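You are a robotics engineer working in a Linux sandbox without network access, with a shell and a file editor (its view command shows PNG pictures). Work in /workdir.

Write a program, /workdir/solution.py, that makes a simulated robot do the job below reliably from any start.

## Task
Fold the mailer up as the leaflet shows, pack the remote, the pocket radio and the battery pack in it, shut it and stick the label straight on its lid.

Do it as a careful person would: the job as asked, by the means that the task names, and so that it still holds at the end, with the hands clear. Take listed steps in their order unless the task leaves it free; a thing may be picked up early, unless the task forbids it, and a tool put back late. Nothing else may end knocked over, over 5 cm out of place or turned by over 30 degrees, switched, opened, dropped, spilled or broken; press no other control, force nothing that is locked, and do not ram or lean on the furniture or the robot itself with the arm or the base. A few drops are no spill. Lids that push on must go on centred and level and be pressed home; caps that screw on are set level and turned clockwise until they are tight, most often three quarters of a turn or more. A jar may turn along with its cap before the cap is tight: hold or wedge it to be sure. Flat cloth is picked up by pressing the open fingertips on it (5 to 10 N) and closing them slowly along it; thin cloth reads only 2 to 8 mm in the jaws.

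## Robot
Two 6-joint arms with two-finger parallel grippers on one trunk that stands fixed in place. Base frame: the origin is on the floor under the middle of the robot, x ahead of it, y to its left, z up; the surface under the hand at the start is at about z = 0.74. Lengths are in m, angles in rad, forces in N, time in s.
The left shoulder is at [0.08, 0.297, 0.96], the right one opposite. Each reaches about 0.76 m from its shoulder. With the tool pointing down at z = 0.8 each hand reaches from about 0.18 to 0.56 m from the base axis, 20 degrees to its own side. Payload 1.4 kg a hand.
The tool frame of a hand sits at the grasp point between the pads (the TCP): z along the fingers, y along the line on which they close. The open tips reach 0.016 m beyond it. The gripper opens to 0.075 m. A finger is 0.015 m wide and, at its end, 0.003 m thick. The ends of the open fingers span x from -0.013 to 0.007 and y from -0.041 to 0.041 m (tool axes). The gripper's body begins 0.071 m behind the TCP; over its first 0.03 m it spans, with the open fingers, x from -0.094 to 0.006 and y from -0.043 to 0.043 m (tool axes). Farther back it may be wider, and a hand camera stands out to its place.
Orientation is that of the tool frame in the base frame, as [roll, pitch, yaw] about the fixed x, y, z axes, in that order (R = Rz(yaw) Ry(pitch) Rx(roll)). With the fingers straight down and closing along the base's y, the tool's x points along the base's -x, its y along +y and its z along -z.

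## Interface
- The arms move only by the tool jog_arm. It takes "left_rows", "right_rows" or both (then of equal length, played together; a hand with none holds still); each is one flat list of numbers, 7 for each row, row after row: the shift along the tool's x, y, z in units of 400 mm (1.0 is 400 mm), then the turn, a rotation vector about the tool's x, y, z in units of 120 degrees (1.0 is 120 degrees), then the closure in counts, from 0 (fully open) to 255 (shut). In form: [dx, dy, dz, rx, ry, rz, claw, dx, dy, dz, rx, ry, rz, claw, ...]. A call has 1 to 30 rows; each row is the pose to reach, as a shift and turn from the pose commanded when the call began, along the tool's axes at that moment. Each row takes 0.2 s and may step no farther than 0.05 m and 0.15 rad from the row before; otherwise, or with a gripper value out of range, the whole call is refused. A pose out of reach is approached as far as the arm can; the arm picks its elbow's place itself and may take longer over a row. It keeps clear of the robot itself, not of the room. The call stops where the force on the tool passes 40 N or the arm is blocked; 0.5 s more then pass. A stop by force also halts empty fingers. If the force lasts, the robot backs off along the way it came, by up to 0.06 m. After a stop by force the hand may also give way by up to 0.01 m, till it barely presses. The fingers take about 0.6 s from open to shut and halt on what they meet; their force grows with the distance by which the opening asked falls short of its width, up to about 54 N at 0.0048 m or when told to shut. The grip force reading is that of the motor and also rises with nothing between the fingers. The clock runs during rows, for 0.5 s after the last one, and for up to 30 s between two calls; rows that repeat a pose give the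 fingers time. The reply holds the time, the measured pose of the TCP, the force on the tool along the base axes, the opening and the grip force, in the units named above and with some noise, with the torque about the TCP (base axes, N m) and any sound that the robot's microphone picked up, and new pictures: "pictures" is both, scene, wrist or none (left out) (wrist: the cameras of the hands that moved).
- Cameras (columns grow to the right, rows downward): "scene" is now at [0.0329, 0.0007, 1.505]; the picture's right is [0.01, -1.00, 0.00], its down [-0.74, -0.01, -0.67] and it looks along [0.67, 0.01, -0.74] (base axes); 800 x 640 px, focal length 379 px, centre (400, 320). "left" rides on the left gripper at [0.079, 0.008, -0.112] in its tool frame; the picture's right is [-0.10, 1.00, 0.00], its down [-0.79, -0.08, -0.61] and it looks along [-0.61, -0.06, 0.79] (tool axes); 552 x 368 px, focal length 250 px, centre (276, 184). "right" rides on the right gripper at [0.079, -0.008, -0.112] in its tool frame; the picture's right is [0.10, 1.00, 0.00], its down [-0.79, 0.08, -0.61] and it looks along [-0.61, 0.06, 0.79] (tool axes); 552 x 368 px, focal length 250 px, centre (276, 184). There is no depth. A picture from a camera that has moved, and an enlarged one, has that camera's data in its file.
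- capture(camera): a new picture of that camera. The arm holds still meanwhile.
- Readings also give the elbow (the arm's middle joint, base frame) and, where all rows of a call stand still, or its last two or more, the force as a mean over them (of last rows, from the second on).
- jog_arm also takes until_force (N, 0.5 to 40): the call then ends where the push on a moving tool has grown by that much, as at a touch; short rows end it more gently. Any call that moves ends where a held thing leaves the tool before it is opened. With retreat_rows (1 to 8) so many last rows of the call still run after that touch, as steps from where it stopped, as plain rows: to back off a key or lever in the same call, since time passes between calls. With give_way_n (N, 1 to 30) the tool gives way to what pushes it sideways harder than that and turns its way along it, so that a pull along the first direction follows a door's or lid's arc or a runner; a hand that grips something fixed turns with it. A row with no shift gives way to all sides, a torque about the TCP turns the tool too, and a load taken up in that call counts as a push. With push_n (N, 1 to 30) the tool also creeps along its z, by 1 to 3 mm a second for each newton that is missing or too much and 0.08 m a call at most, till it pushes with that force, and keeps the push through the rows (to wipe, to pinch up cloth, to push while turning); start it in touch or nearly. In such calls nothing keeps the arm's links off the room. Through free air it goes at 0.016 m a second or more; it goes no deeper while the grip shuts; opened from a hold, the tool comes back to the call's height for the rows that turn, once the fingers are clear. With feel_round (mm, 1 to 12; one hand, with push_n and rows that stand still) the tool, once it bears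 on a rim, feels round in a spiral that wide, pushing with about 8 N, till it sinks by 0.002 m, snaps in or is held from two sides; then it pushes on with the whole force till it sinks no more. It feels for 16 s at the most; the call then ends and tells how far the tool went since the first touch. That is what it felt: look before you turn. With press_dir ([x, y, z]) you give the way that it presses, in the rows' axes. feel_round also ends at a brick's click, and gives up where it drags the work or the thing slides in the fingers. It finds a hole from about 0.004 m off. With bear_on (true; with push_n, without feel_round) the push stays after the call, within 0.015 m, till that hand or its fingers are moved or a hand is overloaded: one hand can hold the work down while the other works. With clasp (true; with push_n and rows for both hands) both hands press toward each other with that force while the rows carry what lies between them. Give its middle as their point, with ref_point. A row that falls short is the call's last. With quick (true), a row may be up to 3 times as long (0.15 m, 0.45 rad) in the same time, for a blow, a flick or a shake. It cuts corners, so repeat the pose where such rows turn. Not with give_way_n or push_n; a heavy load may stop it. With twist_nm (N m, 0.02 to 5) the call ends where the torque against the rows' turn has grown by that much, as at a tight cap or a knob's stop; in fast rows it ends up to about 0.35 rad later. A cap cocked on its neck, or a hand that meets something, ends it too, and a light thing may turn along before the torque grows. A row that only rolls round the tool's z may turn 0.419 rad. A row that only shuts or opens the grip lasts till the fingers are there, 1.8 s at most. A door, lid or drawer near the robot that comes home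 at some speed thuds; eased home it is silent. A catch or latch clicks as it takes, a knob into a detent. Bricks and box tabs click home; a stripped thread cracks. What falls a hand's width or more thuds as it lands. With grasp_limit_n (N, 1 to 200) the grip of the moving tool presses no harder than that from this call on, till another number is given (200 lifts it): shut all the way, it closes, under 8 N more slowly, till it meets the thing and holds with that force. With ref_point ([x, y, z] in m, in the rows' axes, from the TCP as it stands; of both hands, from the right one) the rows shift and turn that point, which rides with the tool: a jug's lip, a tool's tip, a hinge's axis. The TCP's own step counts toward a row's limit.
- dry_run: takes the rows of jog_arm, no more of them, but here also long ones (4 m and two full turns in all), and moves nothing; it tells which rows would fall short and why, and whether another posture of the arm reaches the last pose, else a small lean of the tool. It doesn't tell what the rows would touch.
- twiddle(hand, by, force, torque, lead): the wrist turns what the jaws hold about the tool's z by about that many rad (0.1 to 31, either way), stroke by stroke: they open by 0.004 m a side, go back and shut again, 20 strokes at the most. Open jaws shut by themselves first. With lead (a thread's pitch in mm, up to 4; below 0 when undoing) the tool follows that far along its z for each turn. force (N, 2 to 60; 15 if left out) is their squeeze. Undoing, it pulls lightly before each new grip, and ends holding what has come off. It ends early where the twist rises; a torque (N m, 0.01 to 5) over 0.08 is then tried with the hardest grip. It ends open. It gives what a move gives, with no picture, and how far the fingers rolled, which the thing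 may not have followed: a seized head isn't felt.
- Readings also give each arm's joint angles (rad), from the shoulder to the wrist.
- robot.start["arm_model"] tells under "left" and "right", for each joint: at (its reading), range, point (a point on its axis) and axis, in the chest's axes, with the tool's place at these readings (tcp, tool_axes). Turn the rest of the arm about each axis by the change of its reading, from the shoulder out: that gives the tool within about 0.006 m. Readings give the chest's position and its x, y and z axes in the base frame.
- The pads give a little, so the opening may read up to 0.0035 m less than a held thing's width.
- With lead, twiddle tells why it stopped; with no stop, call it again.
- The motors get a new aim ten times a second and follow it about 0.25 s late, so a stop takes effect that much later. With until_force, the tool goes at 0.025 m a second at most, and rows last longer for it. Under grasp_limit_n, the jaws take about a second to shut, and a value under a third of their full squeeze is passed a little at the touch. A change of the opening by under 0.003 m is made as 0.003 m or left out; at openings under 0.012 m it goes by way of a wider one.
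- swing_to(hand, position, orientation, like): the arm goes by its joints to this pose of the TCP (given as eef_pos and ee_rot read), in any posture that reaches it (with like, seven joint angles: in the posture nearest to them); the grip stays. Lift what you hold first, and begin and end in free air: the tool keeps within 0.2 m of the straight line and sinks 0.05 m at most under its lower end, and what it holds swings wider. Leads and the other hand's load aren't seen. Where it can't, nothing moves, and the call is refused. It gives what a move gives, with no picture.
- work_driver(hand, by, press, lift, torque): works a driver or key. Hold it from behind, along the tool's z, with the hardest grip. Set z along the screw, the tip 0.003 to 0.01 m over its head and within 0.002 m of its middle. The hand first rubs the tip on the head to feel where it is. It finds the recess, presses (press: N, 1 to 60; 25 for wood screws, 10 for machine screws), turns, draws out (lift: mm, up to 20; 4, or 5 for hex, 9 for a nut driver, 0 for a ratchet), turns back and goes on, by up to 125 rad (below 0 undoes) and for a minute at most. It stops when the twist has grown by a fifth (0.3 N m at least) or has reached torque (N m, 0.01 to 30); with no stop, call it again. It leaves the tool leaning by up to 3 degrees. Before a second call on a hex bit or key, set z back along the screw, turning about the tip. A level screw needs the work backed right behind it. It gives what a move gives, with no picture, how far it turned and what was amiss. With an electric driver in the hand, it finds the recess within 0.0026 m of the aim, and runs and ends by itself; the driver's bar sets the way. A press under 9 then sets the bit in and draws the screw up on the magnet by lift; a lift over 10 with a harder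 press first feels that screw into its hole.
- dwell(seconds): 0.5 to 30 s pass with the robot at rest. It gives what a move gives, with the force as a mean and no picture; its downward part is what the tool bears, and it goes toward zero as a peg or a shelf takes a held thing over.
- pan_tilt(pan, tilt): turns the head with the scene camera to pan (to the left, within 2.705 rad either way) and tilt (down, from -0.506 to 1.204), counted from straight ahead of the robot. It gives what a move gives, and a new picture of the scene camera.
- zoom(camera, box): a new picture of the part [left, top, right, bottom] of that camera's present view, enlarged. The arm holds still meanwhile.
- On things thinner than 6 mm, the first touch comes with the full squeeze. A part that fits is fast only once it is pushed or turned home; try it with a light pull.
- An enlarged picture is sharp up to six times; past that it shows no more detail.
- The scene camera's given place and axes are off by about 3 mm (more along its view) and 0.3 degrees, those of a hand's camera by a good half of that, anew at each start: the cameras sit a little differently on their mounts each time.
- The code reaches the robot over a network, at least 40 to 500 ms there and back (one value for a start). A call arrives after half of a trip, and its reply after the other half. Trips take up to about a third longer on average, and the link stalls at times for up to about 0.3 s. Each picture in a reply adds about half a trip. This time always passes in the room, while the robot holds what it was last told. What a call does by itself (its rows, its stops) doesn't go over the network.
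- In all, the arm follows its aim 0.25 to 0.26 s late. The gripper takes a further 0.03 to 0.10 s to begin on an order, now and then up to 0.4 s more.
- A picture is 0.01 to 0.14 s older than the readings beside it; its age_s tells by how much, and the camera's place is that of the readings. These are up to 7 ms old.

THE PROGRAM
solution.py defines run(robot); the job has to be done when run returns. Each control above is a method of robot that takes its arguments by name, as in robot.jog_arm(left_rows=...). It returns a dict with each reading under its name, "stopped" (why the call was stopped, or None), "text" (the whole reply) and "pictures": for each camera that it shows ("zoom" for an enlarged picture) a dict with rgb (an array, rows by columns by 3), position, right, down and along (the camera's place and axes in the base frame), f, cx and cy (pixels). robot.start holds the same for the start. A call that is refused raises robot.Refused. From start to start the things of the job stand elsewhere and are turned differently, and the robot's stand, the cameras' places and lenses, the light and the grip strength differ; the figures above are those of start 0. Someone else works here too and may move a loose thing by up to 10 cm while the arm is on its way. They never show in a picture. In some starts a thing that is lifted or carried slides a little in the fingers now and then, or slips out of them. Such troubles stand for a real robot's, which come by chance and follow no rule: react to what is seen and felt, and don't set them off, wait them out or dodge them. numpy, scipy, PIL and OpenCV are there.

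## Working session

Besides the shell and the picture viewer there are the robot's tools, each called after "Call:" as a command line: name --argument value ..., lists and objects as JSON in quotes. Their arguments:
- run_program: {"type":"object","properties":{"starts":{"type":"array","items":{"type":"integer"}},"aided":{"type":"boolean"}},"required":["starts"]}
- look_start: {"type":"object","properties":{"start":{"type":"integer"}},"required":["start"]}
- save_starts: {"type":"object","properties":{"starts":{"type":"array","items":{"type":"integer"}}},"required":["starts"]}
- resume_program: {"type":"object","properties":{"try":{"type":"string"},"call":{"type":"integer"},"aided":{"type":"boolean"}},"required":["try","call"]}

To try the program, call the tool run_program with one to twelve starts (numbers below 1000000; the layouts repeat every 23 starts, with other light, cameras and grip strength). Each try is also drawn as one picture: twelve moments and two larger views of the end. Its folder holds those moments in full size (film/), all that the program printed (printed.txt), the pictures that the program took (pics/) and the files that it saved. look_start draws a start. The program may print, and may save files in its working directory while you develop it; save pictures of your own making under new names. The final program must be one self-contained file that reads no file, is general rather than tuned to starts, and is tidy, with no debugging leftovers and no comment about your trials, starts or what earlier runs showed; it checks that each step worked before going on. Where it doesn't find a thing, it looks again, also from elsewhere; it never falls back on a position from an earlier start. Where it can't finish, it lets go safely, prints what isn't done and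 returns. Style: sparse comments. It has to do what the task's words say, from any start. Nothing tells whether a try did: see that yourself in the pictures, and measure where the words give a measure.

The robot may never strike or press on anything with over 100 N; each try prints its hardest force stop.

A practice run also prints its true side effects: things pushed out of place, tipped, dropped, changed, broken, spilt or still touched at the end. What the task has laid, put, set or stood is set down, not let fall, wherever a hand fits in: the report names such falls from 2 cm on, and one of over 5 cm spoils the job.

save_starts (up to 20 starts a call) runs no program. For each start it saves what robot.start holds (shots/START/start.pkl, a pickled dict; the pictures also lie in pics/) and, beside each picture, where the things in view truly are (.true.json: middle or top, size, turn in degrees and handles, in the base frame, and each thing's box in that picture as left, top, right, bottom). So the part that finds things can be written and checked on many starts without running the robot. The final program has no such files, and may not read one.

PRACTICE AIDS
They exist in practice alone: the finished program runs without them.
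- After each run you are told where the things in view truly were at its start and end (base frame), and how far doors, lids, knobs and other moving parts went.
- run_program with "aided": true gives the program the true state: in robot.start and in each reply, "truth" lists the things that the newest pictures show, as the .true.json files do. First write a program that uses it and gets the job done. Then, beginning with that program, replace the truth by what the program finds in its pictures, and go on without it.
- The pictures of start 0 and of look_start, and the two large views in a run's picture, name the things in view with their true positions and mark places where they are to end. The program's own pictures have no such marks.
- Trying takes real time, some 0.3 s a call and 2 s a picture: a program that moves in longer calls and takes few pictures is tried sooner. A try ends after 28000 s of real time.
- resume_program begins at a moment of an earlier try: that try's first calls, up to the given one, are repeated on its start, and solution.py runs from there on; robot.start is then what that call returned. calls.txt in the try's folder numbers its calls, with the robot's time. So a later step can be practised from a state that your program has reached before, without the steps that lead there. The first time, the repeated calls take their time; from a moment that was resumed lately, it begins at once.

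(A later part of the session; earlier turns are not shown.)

```bash
cd /workdir; ls; ls src tmp runs | head -150; wc -l src/*.py
```

```text
build.py
pics
runs
shots
solution.py
src
start0
tmp
runs:
002_start0
003_start0
004_start0
005_start5
005_start7
006_start5
007_start5
008_start5
009_start5
010_start5
011_start5
012_start5
013_start5
014_start5
015_start5
016_start5
017_start5
018_start5
019_start5
020_start5
021_start5
022_start5
023_start5
024_start5
025_start5
026_start5
027_start5
028_start5
029_start5
030_start5
031_start5

src:
a_core.py
b_model.py
c_robot.py
d_see.py
e_survey.py
f_plan.py
f_slide.py
g_fold.py
x_dev.py

tmp:
all.png
bounds.pkl
cal1.pkl
cal1.py
cal2.py
cal3.py
cal4.py
e1.py
e10.py
e11.py
e12.py
e13.py
e14.py
e15.py
e16.py
e17.py
e18.py
e18b.py
e19.py
e19b.py
e2.py
e20.py
e20b.py
e21.py
e21b.py
e22.py
e22b.py
e23.py
e23b.py
e24.py
e24b.py
e25.py
e25b.py
e26.py
e27.py
e3.py
e4.py
e5.py
e6.py
e7.py
e8.py
e9.py
fake.py
fitc.py
fitc2.py
fitc3.py
g.py
ik.py
k.py
lg.py
lg2.py
lg3.py
lib1.py
piv.py
reach.py
rect.png
rect.py
src_v1
sum.py
t1.py
t10.py
t11.py
t12.py
t13.py
t14.py
t2.py
t3.py
t4.py
t5.py
t6.py
t7.py
t8.py
t9.py
v.png
v2.png
  108 src/a_core.py
  102 src/b_model.py
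  329 src/c_robot.py
  135 src/d_see.py
  109 src/e_survey.py
   89 src/f_plan.py
   85 src/f_slide.py
  287 src/g_fold.py
  131 src/x_dev.py
 1375 total
```

```bash
cd /workdir; cat src/a_core.py src/b_model.py src/c_robot.py
```

```text
import numpy as np
import cv2
from scipy.optimize import least_squares
from scipy.spatial.transform import Rotation

HANDS = ('left', 'right')
UP = np.array([0.0, 0.0, 1.0])
rad = np.radians


def vec(*a):
    return np.array(a, float)


def unit(v):
    v = np.asarray(v, float)
    return v / np.linalg.norm(v)


def rot(v):
    return cv2.Rodrigues(np.asarray(v, float))[0]


def rotvec(R):
    return Rotation.from_matrix(R).as_rotvec()


def pose(R=np.eye(3), p=(0, 0, 0)):
    T = np.eye(4)
    T[:3, :3], T[:3, 3] = R, p
    return T


def inv(T):
    return pose(T[:3, :3].T, -T[:3, :3].T @ T[:3, 3])


def apply(T, P):
    return np.asarray(P, float) @ T[:3, :3].T + T[:3, 3]


def hinge(point, axis, angle):
    R = rot(np.asarray(axis, float) * angle)
    return pose(R, point - R @ point)


def blend(A, B, t):
    R = rot(rotvec(B[:3, :3] @ A[:3, :3].T) * t) @ A[:3, :3]
    return pose(R, A[:3, 3] + (B[:3, 3] - A[:3, 3]) * t)


def apart(A, B):
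    return np.linalg.norm(A[:3, 3] - B[:3, 3]), np.linalg.norm(rotvec(A[:3, :3].T @ B[:3, :3]))


def wrap(a, period=2 * np.pi):
    return (a + period / 2) % period - period / 2


def read_pose(reply, hand):
    return pose(Rotation.from_euler('xyz', reply[hand + '_ee_rot']).as_matrix(), reply[hand + '_eef_pos'])


class Chain:
    """Kinematics of one arm, in the base frame."""
    JOINTS = [0, 1, 3, 4, 5, 6]

    def __init__(self, start, hand):
        m = start['arm_model'][hand]
        chest = pose(np.array(start['chest axes']).T, start['chest position'])
        pick = lambda key: np.array(m[key], float)[self.JOINTS]
        self.at, self.range = pick('at'), pick('range')
        self.point = apply(chest, pick('point'))
        self.axis = np.array([unit(chest[:3, :3] @ a) for a in pick('axis')])
        self.tool = chest @ pose(Rotation.from_matrix(np.array(m['tool_axes']).T).as_matrix(), m['tcp'])

    def links(self, q):
        """How far each link has moved from where it was at the start; q may be a stack of postures."""
        twist = np.zeros((6, 4, 4))
        twist[:, :3, :3] = np.cross(np.eye(3), self.axis[:, None])
        twist[:, :3, 3] = np.cross(self.point, self.axis)
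        d = (q - self.at)[..., None, None]
        T = np.eye(4) + np.sin(d) * twist + (1 - np.cos(d)) * (twist @ twist)
        for k in range(1, 6):
            T[..., k, :, :] = T[..., k - 1, :, :] @ T[..., k, :, :]
        return T

    def frames(self, q):
        T = self.links(q)
        points = (T[..., :3, :3] @ self.point[..., None])[..., 0] + T[..., :3, 3]
        return T[..., 5, :, :] @ self.tool, points, (T[..., :3, :3] @ self.axis[..., None])[..., 0]

    def solve(self, goal, q, margin=0.0, offset=0.0):
        lo, hi = self.range[:, 0] + margin + offset, self.range[:, 1] - margin + offset
        shape, goal = goal.shape[:-2], goal.reshape(-1, 4, 4)
        q = np.clip(np.broadcast_to(q, shape + (6,)), lo, hi).reshape(-1, 6)
        miss, open_ = np.zeros(len(q)), np.arange(len(q))
        for _ in range(30):
            T, points, axes = self.frames(q[open_])
            e = np.c_[goal[open_, :3, 3] - T[:, :3, 3], 0.2 * rotvec(goal[open_, :3, :3] @ T[:, :3, :3].transpose(0, 2, 1))]
            miss[open_] = np.linalg.norm(e, axis=1)
            J = np.concatenate([np.cross(axes, T[:, None, :3, 3] - points), 0.2 * axes], 2)
            step = np.linalg.solve(J @ J.transpose(0, 2, 1) + 2e-5 * np.eye(6), J @ e[..., None])[..., 0]
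            q[open_] = np.clip(q[open_] + step * 0.4 / np.maximum(np.abs(step).max(1, keepdims=True), 0.4), lo, hi)
            open_ = open_[miss[open_] > 1e-4]
            if not len(open_):
                break
        return q.reshape(shape + (6,)), miss.reshape(shape)


# ---------------------------------------------------------------- the mailer
CARD = 0.003


def mirrored(half):
    return half + [(-x, y) for x, y in half[::-1]]


def make_panels():
    """name: (parent, point on the crease, axis, outline), in the flat blank's frame (lid toward +y)."""
    notch = [(10.2 * np.cos(a), -129.3 + 10.2 * np.sin(a)) for a in rad([75, 45, 20, 0])]
    round_ = [(65.5 + 22 * np.cos(a), 291 + 22 * np.sin(a)) for a in rad([0, 22, 45, 68, 90])]
    ear = [(100, 67.5), (157, 67.5), (160.4, 71), (160.4, 110.8), (134, 124.8), (100, 127.2)]
    wing = [(92.3, 131.4), (104.7, 134), (117.8, 142), (130, 155), (140, 170), (148, 184.5), (148, 227), (92.3, 246.7)]
    table = {
        'base': (None, (0, 0), (1, 0), mirrored([(103.2, -64), (103.2, 64)])),
        'front': ('base', (0, -64), (-1, 0), mirrored(notch + [(100, -129.3), (100, -64)])),
        'back': ('base', (0, 64), (1, 0), mirrored([(100, 64), (100, 129.2)])),
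        'lid': ('back', (0, 129.2), (1, 0), mirrored([(92.3, 129.2), (92.3, 253.3)])),
        'flap': ('lid', (0, 253.3), (1, 0), mirrored([(87.5, 253.3)] + round_))}
    for side, s in (('L', -1), ('R', 1)):
        for name, parent, x, outline in (
                ('fear', 'front', 100, [(x, -y) for x, y in ear[::-1]]),
                ('bear', 'back', 100, ear),
                ('wing', 'lid', 92.3, wing),
                ('outer', 'base', 103.2, [(103.2, -65.5), (168.2, -65.5), (168.2, 65.5), (103.2, 65.5)]),
                ('top', 'outer' + side, 168.2, [(168.2, -61.5), (175, -61.4), (175, 61.4), (168.2, 61.5)]),
                ('inner', 'top' + side, 175, [(175, -61.4), (238.6, -58.5), (238.6, 58.5), (175, 61.4)])):
            table[name + side] = (parent, (s * x, 0), (0, -s), [(s * a, b) for a, b in outline[::s]])
    return {n: (p, vec(*c, 500 * CARD) / 1000, vec(*a, 0), np.array(o) / 1000) for n, (p, c, a, o) in table.items()}


PANELS = make_panels()


def panel_frames(B, angles):
    F = {}
    for name, (parent, point, axis, _) in PANELS.items():
        F[name] = B if parent is None else F[parent] @ hinge(point, axis, rad(angles.get(name, 0.0)))
    return F


def inside(poly, P):
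    a, b = poly, np.roll(poly, -1, 0)
    x, y = P[:, :1], P[:, 1:2]
    with np.errstate(divide='ignore', invalid='ignore'):
        cross = ((a[:, 1] > y) != (b[:, 1] > y)) & (x < a[:, 0] + (y - a[:, 1]) * (b[:, 0] - a[:, 0]) / (b[:, 1] - a[:, 1]))
    return cross.sum(1) % 2 == 1


def make_rims(step=0.005):
    """Per panel: points along its outline, their outward normals, and whether the rim is a cut edge."""
    rims = {}
    for name, (_, _, _, poly) in PANELS.items():
        P, N = [], []
        for a, b in zip(poly, np.roll(poly, -1, 0)):
            n = max(1, int(np.linalg.norm(b - a) / step))
            P += [a + (b - a) * (i + 0.5) / n for i in range(n)]
            N += [unit([b[1] - a[1], a[0] - b[0]])] * n
        P, N = np.array(P), np.array(N)
        cut = ~np.any([inside(o[3], P + 0.001 * N) for o in PANELS.values()], 0)
        rims[name] = (np.c_[P, np.zeros(len(P))], np.c_[N, np.zeros(len(P))], cut)
    return rims


RIMS = make_rims()


class View:
    """A picture and its camera."""

    def __init__(self, pic, T=None):
        self.rgb, self.f, self.c = pic['rgb'], pic['f'], vec(pic['cx'] - 0.5, pic['cy'] - 0.5)
        R = Rotation.from_matrix(np.array([pic['right'], pic['down'], pic['along']]).T).as_matrix()
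        self.T = pose(R, pic['position']) if T is None else T
        self.h, self.w = self.rgb.shape[:2]

    def project(self, P, T=None):
        Q = apply(inv(self.T if T is None else T), P)
        return Q[..., :2] / np.maximum(Q[..., 2:], 0.01) * self.f + self.c

    def on_plane(self, uv, z):
        uv = np.asarray(uv, float)
        d = np.concatenate([(uv - self.c) / self.f, np.ones(uv.shape[:-1] + (1,))], -1) @ self.T[:3, :3].T
        return self.T[:3, 3] + d * (z - self.T[2, 3]) / d[..., 2:]

    def sample(self, image, uv):
        uv = uv.astype(np.float32)
        return cv2.remap(image, uv[..., 0], uv[..., 1], cv2.INTER_LINEAR, borderMode=cv2.BORDER_REPLICATE)


def panel_blocks(B, angles):
    """Thin blocks that cover the panels; a wing takes two."""
    blocks = []
    for name, T in panel_frames(B, angles).items():
        outline = PANELS[name][3]
        wing = name.startswith('wing')
        for part in (outline[abs(outline[:, 0]) < 0.12], outline[outline[:, 1] > 0.16]) if wing else [outline]:
            blocks.append((T @ pose(p=(*(part.max(0) + part.min(0)) / 2, CARD / 2)), vec(*np.ptp(part, axis=0) / 2, CARD / 2)))
    return blocks


# ---------------------------------------------------------------- the robot
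TABLE = 0.74
TIP = 0.016
OPEN, SHUT = 0, 255
STIFFNESS = vec(80, 80, 80, 15, 10, 10)
LAG = vec(2.8, 6.0, 5.0, 2.6, 3.6, 3.8) / 1000


class Trouble(Exception):
    pass


def claw_for(gap):
    return float(np.clip(255 * (1 - gap / 0.075), 0, 255))


def gap_for(claw):
    return 0.075 * (1 - claw / SHUT)


def tool_at(tip, along, x_hint):
    """Tool pose with the shut fingertips at tip, the fingers along `along` and the camera toward x_hint."""
    z = unit(along)
    x = unit(x_hint - z * (z @ x_hint))
    return pose(np.array([x, np.cross(z, x), z]).T, tip - TIP * z)


def heading(azimuth, tilt):
    """Unit vector that leans from straight down by tilt toward azimuth (degrees)."""
    a, t = rad(azimuth), rad(tilt)
    return vec(np.sin(t) * np.cos(a), np.sin(t) * np.sin(a), -np.cos(t))


def shifted(T, d):
    return pose(T[:3, :3], T[:3, 3] + d)


def hand_hulls(gap):
    """Convex pieces of the gripper, in the tool frame."""
    def slabs(*cuts):
        return np.array([(x, y, z) for z, xs, ys in cuts for x in xs for y in ys]) / 1000
    h, out = 500 * gap, []
    for s in (-1, 1):
        cuts = [(15, (-6, 6.5), (s * h, s * (h + 2.5))), (-15, (-35, 7), (s * h, s * (h + 8))),
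                (-58, (-78, 7), (s * (h + 3), s * (h + 27))), (-76, (-94, 7), (s * (h + 3), s * (h + 27)))]
        out += [slabs(*cuts[:2]), slabs(*cuts[1:])]
    return out + [slabs((-68, (-94, 7), (-45, 45)), (-98, (-94, 7), (-45, 45))),
                  slabs((-98, (-92, -15), (-29, 29)), (-160, (-73, -15), (-29, 29))),
                  slabs((-117, (-15, 75), (-12, 12)), (-127, (-15, 75), (-12, 12))),
                  slabs((-104, (72, 100), (-20, 20)), (-136, (72, 100), (-20, 20)))]


# Balls that cover an arm stretched ahead: link, x, z, radius (mm).
STRETCHED = vec(0, 0, np.pi / 2, 0, np.pi / 2, 0)
ARM_BALLS = np.array([(2, 80, 1224, 55), (2, 135, 1275, 40), (2, 190, 1284, 36), (2, 245, 1284, 36), (2, 295, 1284, 38),
                      (2, 338, 1277, 47), (3, 366, 1313, 35), (3, 399, 1345, 42), (4, 408, 1284, 36), (5, 445, 1284, 32)])


FINGER_BALLS = [(x, y, z, r, room) for xs, y, z, r, room in (
    ((-3, 3.5), 1.5, 12, 3.5, -99), ((-13, 3), 2.5, 2, 4, -99), ((-26, -12, 2.5), 4, -12, 5, -3), ((-39, -20, 0), 7, -28, 7.5, 0),
    ((-55, -30, -4), 12, -47, 11, 4), ((-76, -42, -6), 15, -66, 13, 8)) for x in xs]
BODY_BALLS = ([(x, y, -83, 16, 8) for x in (-80, -55, -31, -7) for y in (-31, 31)] + [(-44, 0, -120, 30, 8)]
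              + [(x, 0, -120, r, 8) for x, r in ((5, 13), (30, 12), (55, 12), (86, 22))])
# The clearance that each ball should have while the fingertips work.
ROOM = np.array([12] * len(ARM_BALLS) + [b[4] for b in BODY_BALLS + 2 * FINGER_BALLS]) / 1000


def hand_balls(gap):
    fingers = [(x, s * (500 * gap + y), z, r) for s in (-1, 1) for x, y, z, r, _ in FINGER_BALLS]
    return np.array([b[:4] for b in BODY_BALLS] + fingers) / 1000


def gap_to_balls(A, B):
    """For each ball of A, the gap to the nearest ball of B."""
    B = B.reshape(-1, 4)
    d = (A[..., :3] ** 2).sum(-1)[..., None] + (B[:, :3] ** 2).sum(1) - 2 * A[..., :3] @ B[:, :3].T
    return (np.sqrt(np.maximum(d, 0)) - B[:, 3]).min(-1) - A[..., 3]


def gap_to_blocks(A, blocks):
    """For each ball, the gap to the nearest block; a block is (pose, half sizes)."""
    gap = np.full(A.shape[:-1], np.inf)
    for T, half in blocks:
        d = abs((A[..., :3] - T[:3, 3]) @ T[:3, :3]) - half
        gap = np.minimum(gap, np.sqrt((np.maximum(d, 0) ** 2).sum(-1)) + np.minimum(d.max(-1), 0))
    return gap - A[..., 3]


# The table, the robot's own stand, and the limits of the room ahead and to the right.
FIXED = [(pose(p=middle), vec(1, 1, 1)) for middle in ((0.5, 0, TABLE - 1), (0.175 - 1, 0, 0.872 - 1), (1.76, 0, 1), (0.5, -1.62, 1))]


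class Arm:
    """One arm, with a model of how its true pose differs from its readings."""

    def __init__(self, start, hand):
        self.hand, self.side = hand, 1 if hand == 'left' else -1
        self.chain = Chain(start, hand)
        self.error = np.zeros(12)
        self.q = self.chain.at
        self.order = read_pose(start, hand)
        self.lead = np.zeros(6)
        self.claw = claw_for(start[hand + '_finger_gap'])
        self.mount = inv(self.order) @ View(start['pictures'][hand]).T
        self.camera, self.sights, self.fingertips = self.mount, [], []
        self.read(start)
        self.aim_q = self.q

    def read(self, reply):
        seed = np.array(reply[self.hand + '_joint angles'])[Chain.JOINTS]
        self.q = self.chain.solve(read_pose(reply, self.hand), seed, -0.1)[0]
        self.gap, self.force = reply[self.hand + '_finger_gap'], np.array(reply[self.hand + '_wrist_force'])

    def stand(self, e):
        return pose(rot(e[:3]), e[3:6] + self.chain.point[0] - rot(e[:3]) @ self.chain.point[0])

    def true(self, q, e=None):
        e = self.error if e is None else e
        return self.stand(e) @ self.chain.frames(q + e[6:12])[0]

    def joints_for(self, T, seed, margin=0.02):
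        off = self.error[6:12]
        q, miss = self.chain.solve(inv(self.stand(self.error)) @ T, seed + off, margin, off)
        return q - off, miss

    def jacobian(self, q, point):
        _, points, axes = self.chain.frames(q + self.error[6:])
        return np.cross(axes, point - points).T

    def pressing(self, T, force, point=None):
        """The aim with which the soft joints hold the tool at T while it exerts this force."""
        q = self.joints_for(T, self.aim_q)[0]
        return self.true(q + self.jacobian(q, apply(T, [0, 0, TIP]) if point is None else point).T @ force / STIFFNESS)

    def balls(self, q, gap):
        """Middles and radii of balls that cover the arm and hand."""
        home, hand = self.chain.links(STRETCHED), hand_balls(gap)
        P = np.vstack([[apply(inv(home[k]), vec(x, 300 * self.side, z) / 1000) for k, x, z, _ in ARM_BALLS], apply(self.chain.tool, hand[:, :3])])
        T = (self.stand(self.error) @ self.chain.links(q + self.error[6:]))[..., np.r_[ARM_BALLS[:, 0], [5] * len(hand)], :3, :]
        out = np.empty(T.shape[:-2] + (4,))
        out[..., :3], out[..., 3] = np.einsum('...ij,...j', T, np.c_[P, np.ones(len(P))]), np.r_[ARM_BALLS[:, 3] / 1000, hand[:, 3]]
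        return out

    def slack(self, q):
        """How far the nearest joint is from its limit; a nearly straight elbow counts as a limit."""
        return np.minimum(q - self.chain.range[:, 0] - [0, 0, 0.35, 0, 0, 0], self.chain.range[:, 1] - q).min(-1)

    @property
    def now(self):
        return self.true(self.q)

    @property
    def aim(self):
        return self.true(self.aim_q)

    @property
    def tip(self):
        return apply(self.now, [0, 0, TIP])

    def calibrate(self):
        """Fit the error model, and the camera's place on the hand, to the camera poses seen so far."""
        spread = np.r_[[0.015] * 3, [0.015] * 3, 0.008, 0.008, 0.008, 0.08, 0.008, 0.08]

        def misfit(x):
            camera = self.mount @ pose(rot(x[12:15]), x[15:])
            out = [x[:12] / spread, x[12:15] / 0.003, x[15:] / 0.002]
            for point, ray in self.fingertips:
                seen = apply(inv(camera), point)
                out.append((seen[:2] / seen[2] - ray) / 0.002)
            for q, T, W in self.sights:
                D = inv(T) @ self.true(q, x) @ camera
                out.append(W @ np.r_[rotvec(D[:3, :3]), D[:3, 3]])
            return np.concatenate(out)
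        fit = least_squares(misfit, np.r_[self.error, np.zeros(6)], loss='soft_l1', f_scale=2.0)
        self.error = fit.x[:12]
        self.camera = self.mount @ pose(rot(fit.x[12:15]), fit.x[15:])
        return fit.fun[18 + 2 * len(self.fingertips):].reshape(-1, 6)


class Robot:
    def __init__(self, robot):
        self.robot, self.calls = robot, 0
        self.left, self.right = (Arm(robot.start, h) for h in HANDS)
        self.arms = (self.left, self.right)
        self.head_fix = np.eye(4)
        self.head = View(robot.start['pictures']['scene'])
        self.heard = []

    def call(self, name, **args):
        self.calls += 1
        self.reply = getattr(self.robot, name)(**args)
        self.odd(name)
        if 'left_eef_pos' in self.reply:
            for arm in self.arms:
                arm.read(self.reply)
        return self.reply

    def odd(self, name):
        lines = [l for l in self.reply['text'].split('\n') if l and not l.startswith(('clock', 'left_', 'right_', 'chest', 'head pan', 'left joints', 'right joints', 'stops so far', 'taken')) and 'cx and cy' not in l]
        if lines:
            print('  !', self.calls, name, lines)

    def swing(self, arm, T):
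        q, miss = arm.joints_for(T, arm.chain.at)
        self.note_miss(arm, miss, -2)
        P = arm.chain.frames(q)[0]
        self.call('swing_to', hand=arm.hand, position=P[:3, 3].tolist(), orientation=Rotation.from_matrix(P[:3, :3]).as_euler('xyz').tolist(),
                  like=np.insert(q, 2, 0).tolist())
        arm.aim_q, arm.order, arm.lead = q, P, np.zeros(6)

    def turn_head(self, target):
        d = target - self.head.T[:3, 3]
        tilt = min(1.2, np.arctan2(-d[2], np.hypot(d[0], d[1])))
        self.head = View(self.call('pan_tilt', pan=float(np.arctan2(d[1], d[0])), tilt=float(tilt))['pictures']['scene'])
        return self.head

    def overview(self, points=None, margin=0.1):
        """A picture of the head camera, enlarged round the given points."""
        if points is None:
            view = View(self.call('capture', camera='scene')['pictures']['scene'])
        else:
            uv = self.head.project(points, self.head_fix @ self.head.T)
            middle, size = (uv.max(0) + uv.min(0)) / 2, np.ptp(uv, axis=0) * (1 + 2 * margin)
            half = np.clip(max(size[0] / 10, size[1] / 8), 13.4, 79) * vec(5, 4)
            middle = np.clip(middle, half, vec(self.head.w, self.head.h) - half)
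            view = View(self.call('zoom', camera='scene', box=[int(round(b)) for b in np.r_[middle - half, middle + half]])['pictures']['zoom'])
        view.T = self.head_fix @ self.head.T
        return view

    def hand_view(self, arm, reply=None):
        reply = reply or self.call('capture', camera=arm.hand)
        return View(reply['pictures'][arm.hand], arm.now @ arm.camera)

    def play(self, plans, **options):
        """Run rows given per arm as lists of (joint angles, claw)."""
        count = max(len(p) for p in plans.values())
        pieces = -(-count // 30)
        size = -(-count // pieces)
        pictures = options.pop('pictures', 'none')
        for first in range(0, count, size):
            args = {}
            for arm, plan in plans.items():
                rows, origin = [], inv(arm.order)
                for i in range(first, min(count, first + size)):
                    q, arm.claw = plan[min(i, len(plan) - 1)]
                    arm.lead = np.clip(arm.lead + (q - arm.aim_q) / 0.004, -1, 1)
                    arm.aim_q, arm.order = q, arm.chain.frames(q + LAG * arm.lead)[0]
                    D = origin @ arm.order
                    rows += [*(D[:3, 3] / 0.4), *(rotvec(D[:3, :3]) / rad(120)), arm.claw]
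                args[arm.hand + '_rows'] = [float(r) for r in rows]
            reply = self.call('jog_arm', pictures=pictures if first + size >= count else 'none', **args, **options)
            if reply['stopped'] or 'out of reach' in reply['text']:
                for arm in self.arms if reply['stopped'] else plans:
                    arm.aim_q, arm.order, arm.lead = arm.q, arm.chain.frames(arm.q)[0], np.zeros(6)
                break
        return reply

    def move(self, ways, speed=0.15, rest=0, **options):
        """Move along straight pieces. ways: per arm a list of poses, or of (pose, claw); the lists run in step."""
        ways = {a: [w if isinstance(w, tuple) else (w, None) for w in (way if isinstance(way, list) else [way])]
                for a, way in ways.items()}
        plans = {a: [(a.aim_q, a.claw)] for a in ways}
        for k in range(max(len(w) for w in ways.values())):
            legs, n = {}, 1
            for arm, way in ways.items():
                q, claw = plans[arm][-1]
                here = arm.true(q)
                goal, new = way[k] if k < len(way) else (here, None)
                d, a = apart(here, goal)
                n = max(n, int(np.ceil(max(d / (0.2 * speed), a / min(0.11, 1.3 * speed)) - 1e-6)))
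                legs[arm] = here, goal, claw, claw if new is None else new
            for arm, (here, goal, claw, new) in legs.items():
                for i in range(1, n + 1):
                    q, miss = arm.joints_for(blend(here, goal, i / n), plans[arm][-1][0])
                    self.note_miss(arm, miss, k)
                    plans[arm].append((q, claw + (new - claw) * i / n))
        return self.play({a: p[1:] + [p[-1]] * rest for a, p in plans.items()}, **options)

    def note_miss(self, arm, miss, k):
        if miss > 0.003:
            raise Trouble(f'a pose is out of the {arm.hand} arm\'s reach ({k}, {miss:.3f})')

    def glide(self, routes, **options):
        """Move by the joints. routes: per arm a list of (posture, claw)."""
        plans = {}
        for arm, route in routes.items():
            plan = [(arm.aim_q, arm.claw)]
            for goal, claw in route:
                n = max(1, int(abs(claw - plan[-1][1]) / 80))
                while True:
                    Q = np.linspace(plan[-1][0], goal, n + 1)
                    T = arm.true(Q)
                    worst = max(max(np.divide(apart(A, B), (0.04, 0.12))) for A, B in zip(T, T[1:]))
                    if worst <= 1:
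                        break
                    n = max(n + 1, int(n * worst))
                plan += list(zip(Q, np.linspace(plan[-1][1], claw, n + 1)))[1:]
            plans[arm] = plan[1:]
        return self.play(plans, **options)

    def travel(self, goals, **options):
        """Move by the joints, through free air."""
        routes = {}
        for arm, goal in goals.items():
            goal, claw = goal if isinstance(goal, tuple) else (goal, arm.claw)
            q, miss = arm.joints_for(goal, arm.chain.at)
            self.note_miss(arm, miss, -1)
            routes[arm] = [(q, claw)]
        return self.glide(routes, **options)

    def wait(self, seconds):
        self.call('dwell', seconds=seconds)

    def grip(self, claws, **options):
        return self.play({a: [(a.aim_q, c)] for a, c in claws.items()}, **options)

    def settle(self, goals, within=0.001, tries=3):
        """Trim the aim until the hands are at their goals."""
        for _ in range(tries):
            ways = {}
            for arm, goal in goals.items():
                e = apply(goal, [0, 0, TIP]) - arm.tip
                if np.linalg.norm(e) > within:
                    ways[arm] = shifted(arm.aim, 0.7 * e * min(1, 0.01 / np.linalg.norm(e)))
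            if not ways:
                return
            self.move(ways)
```

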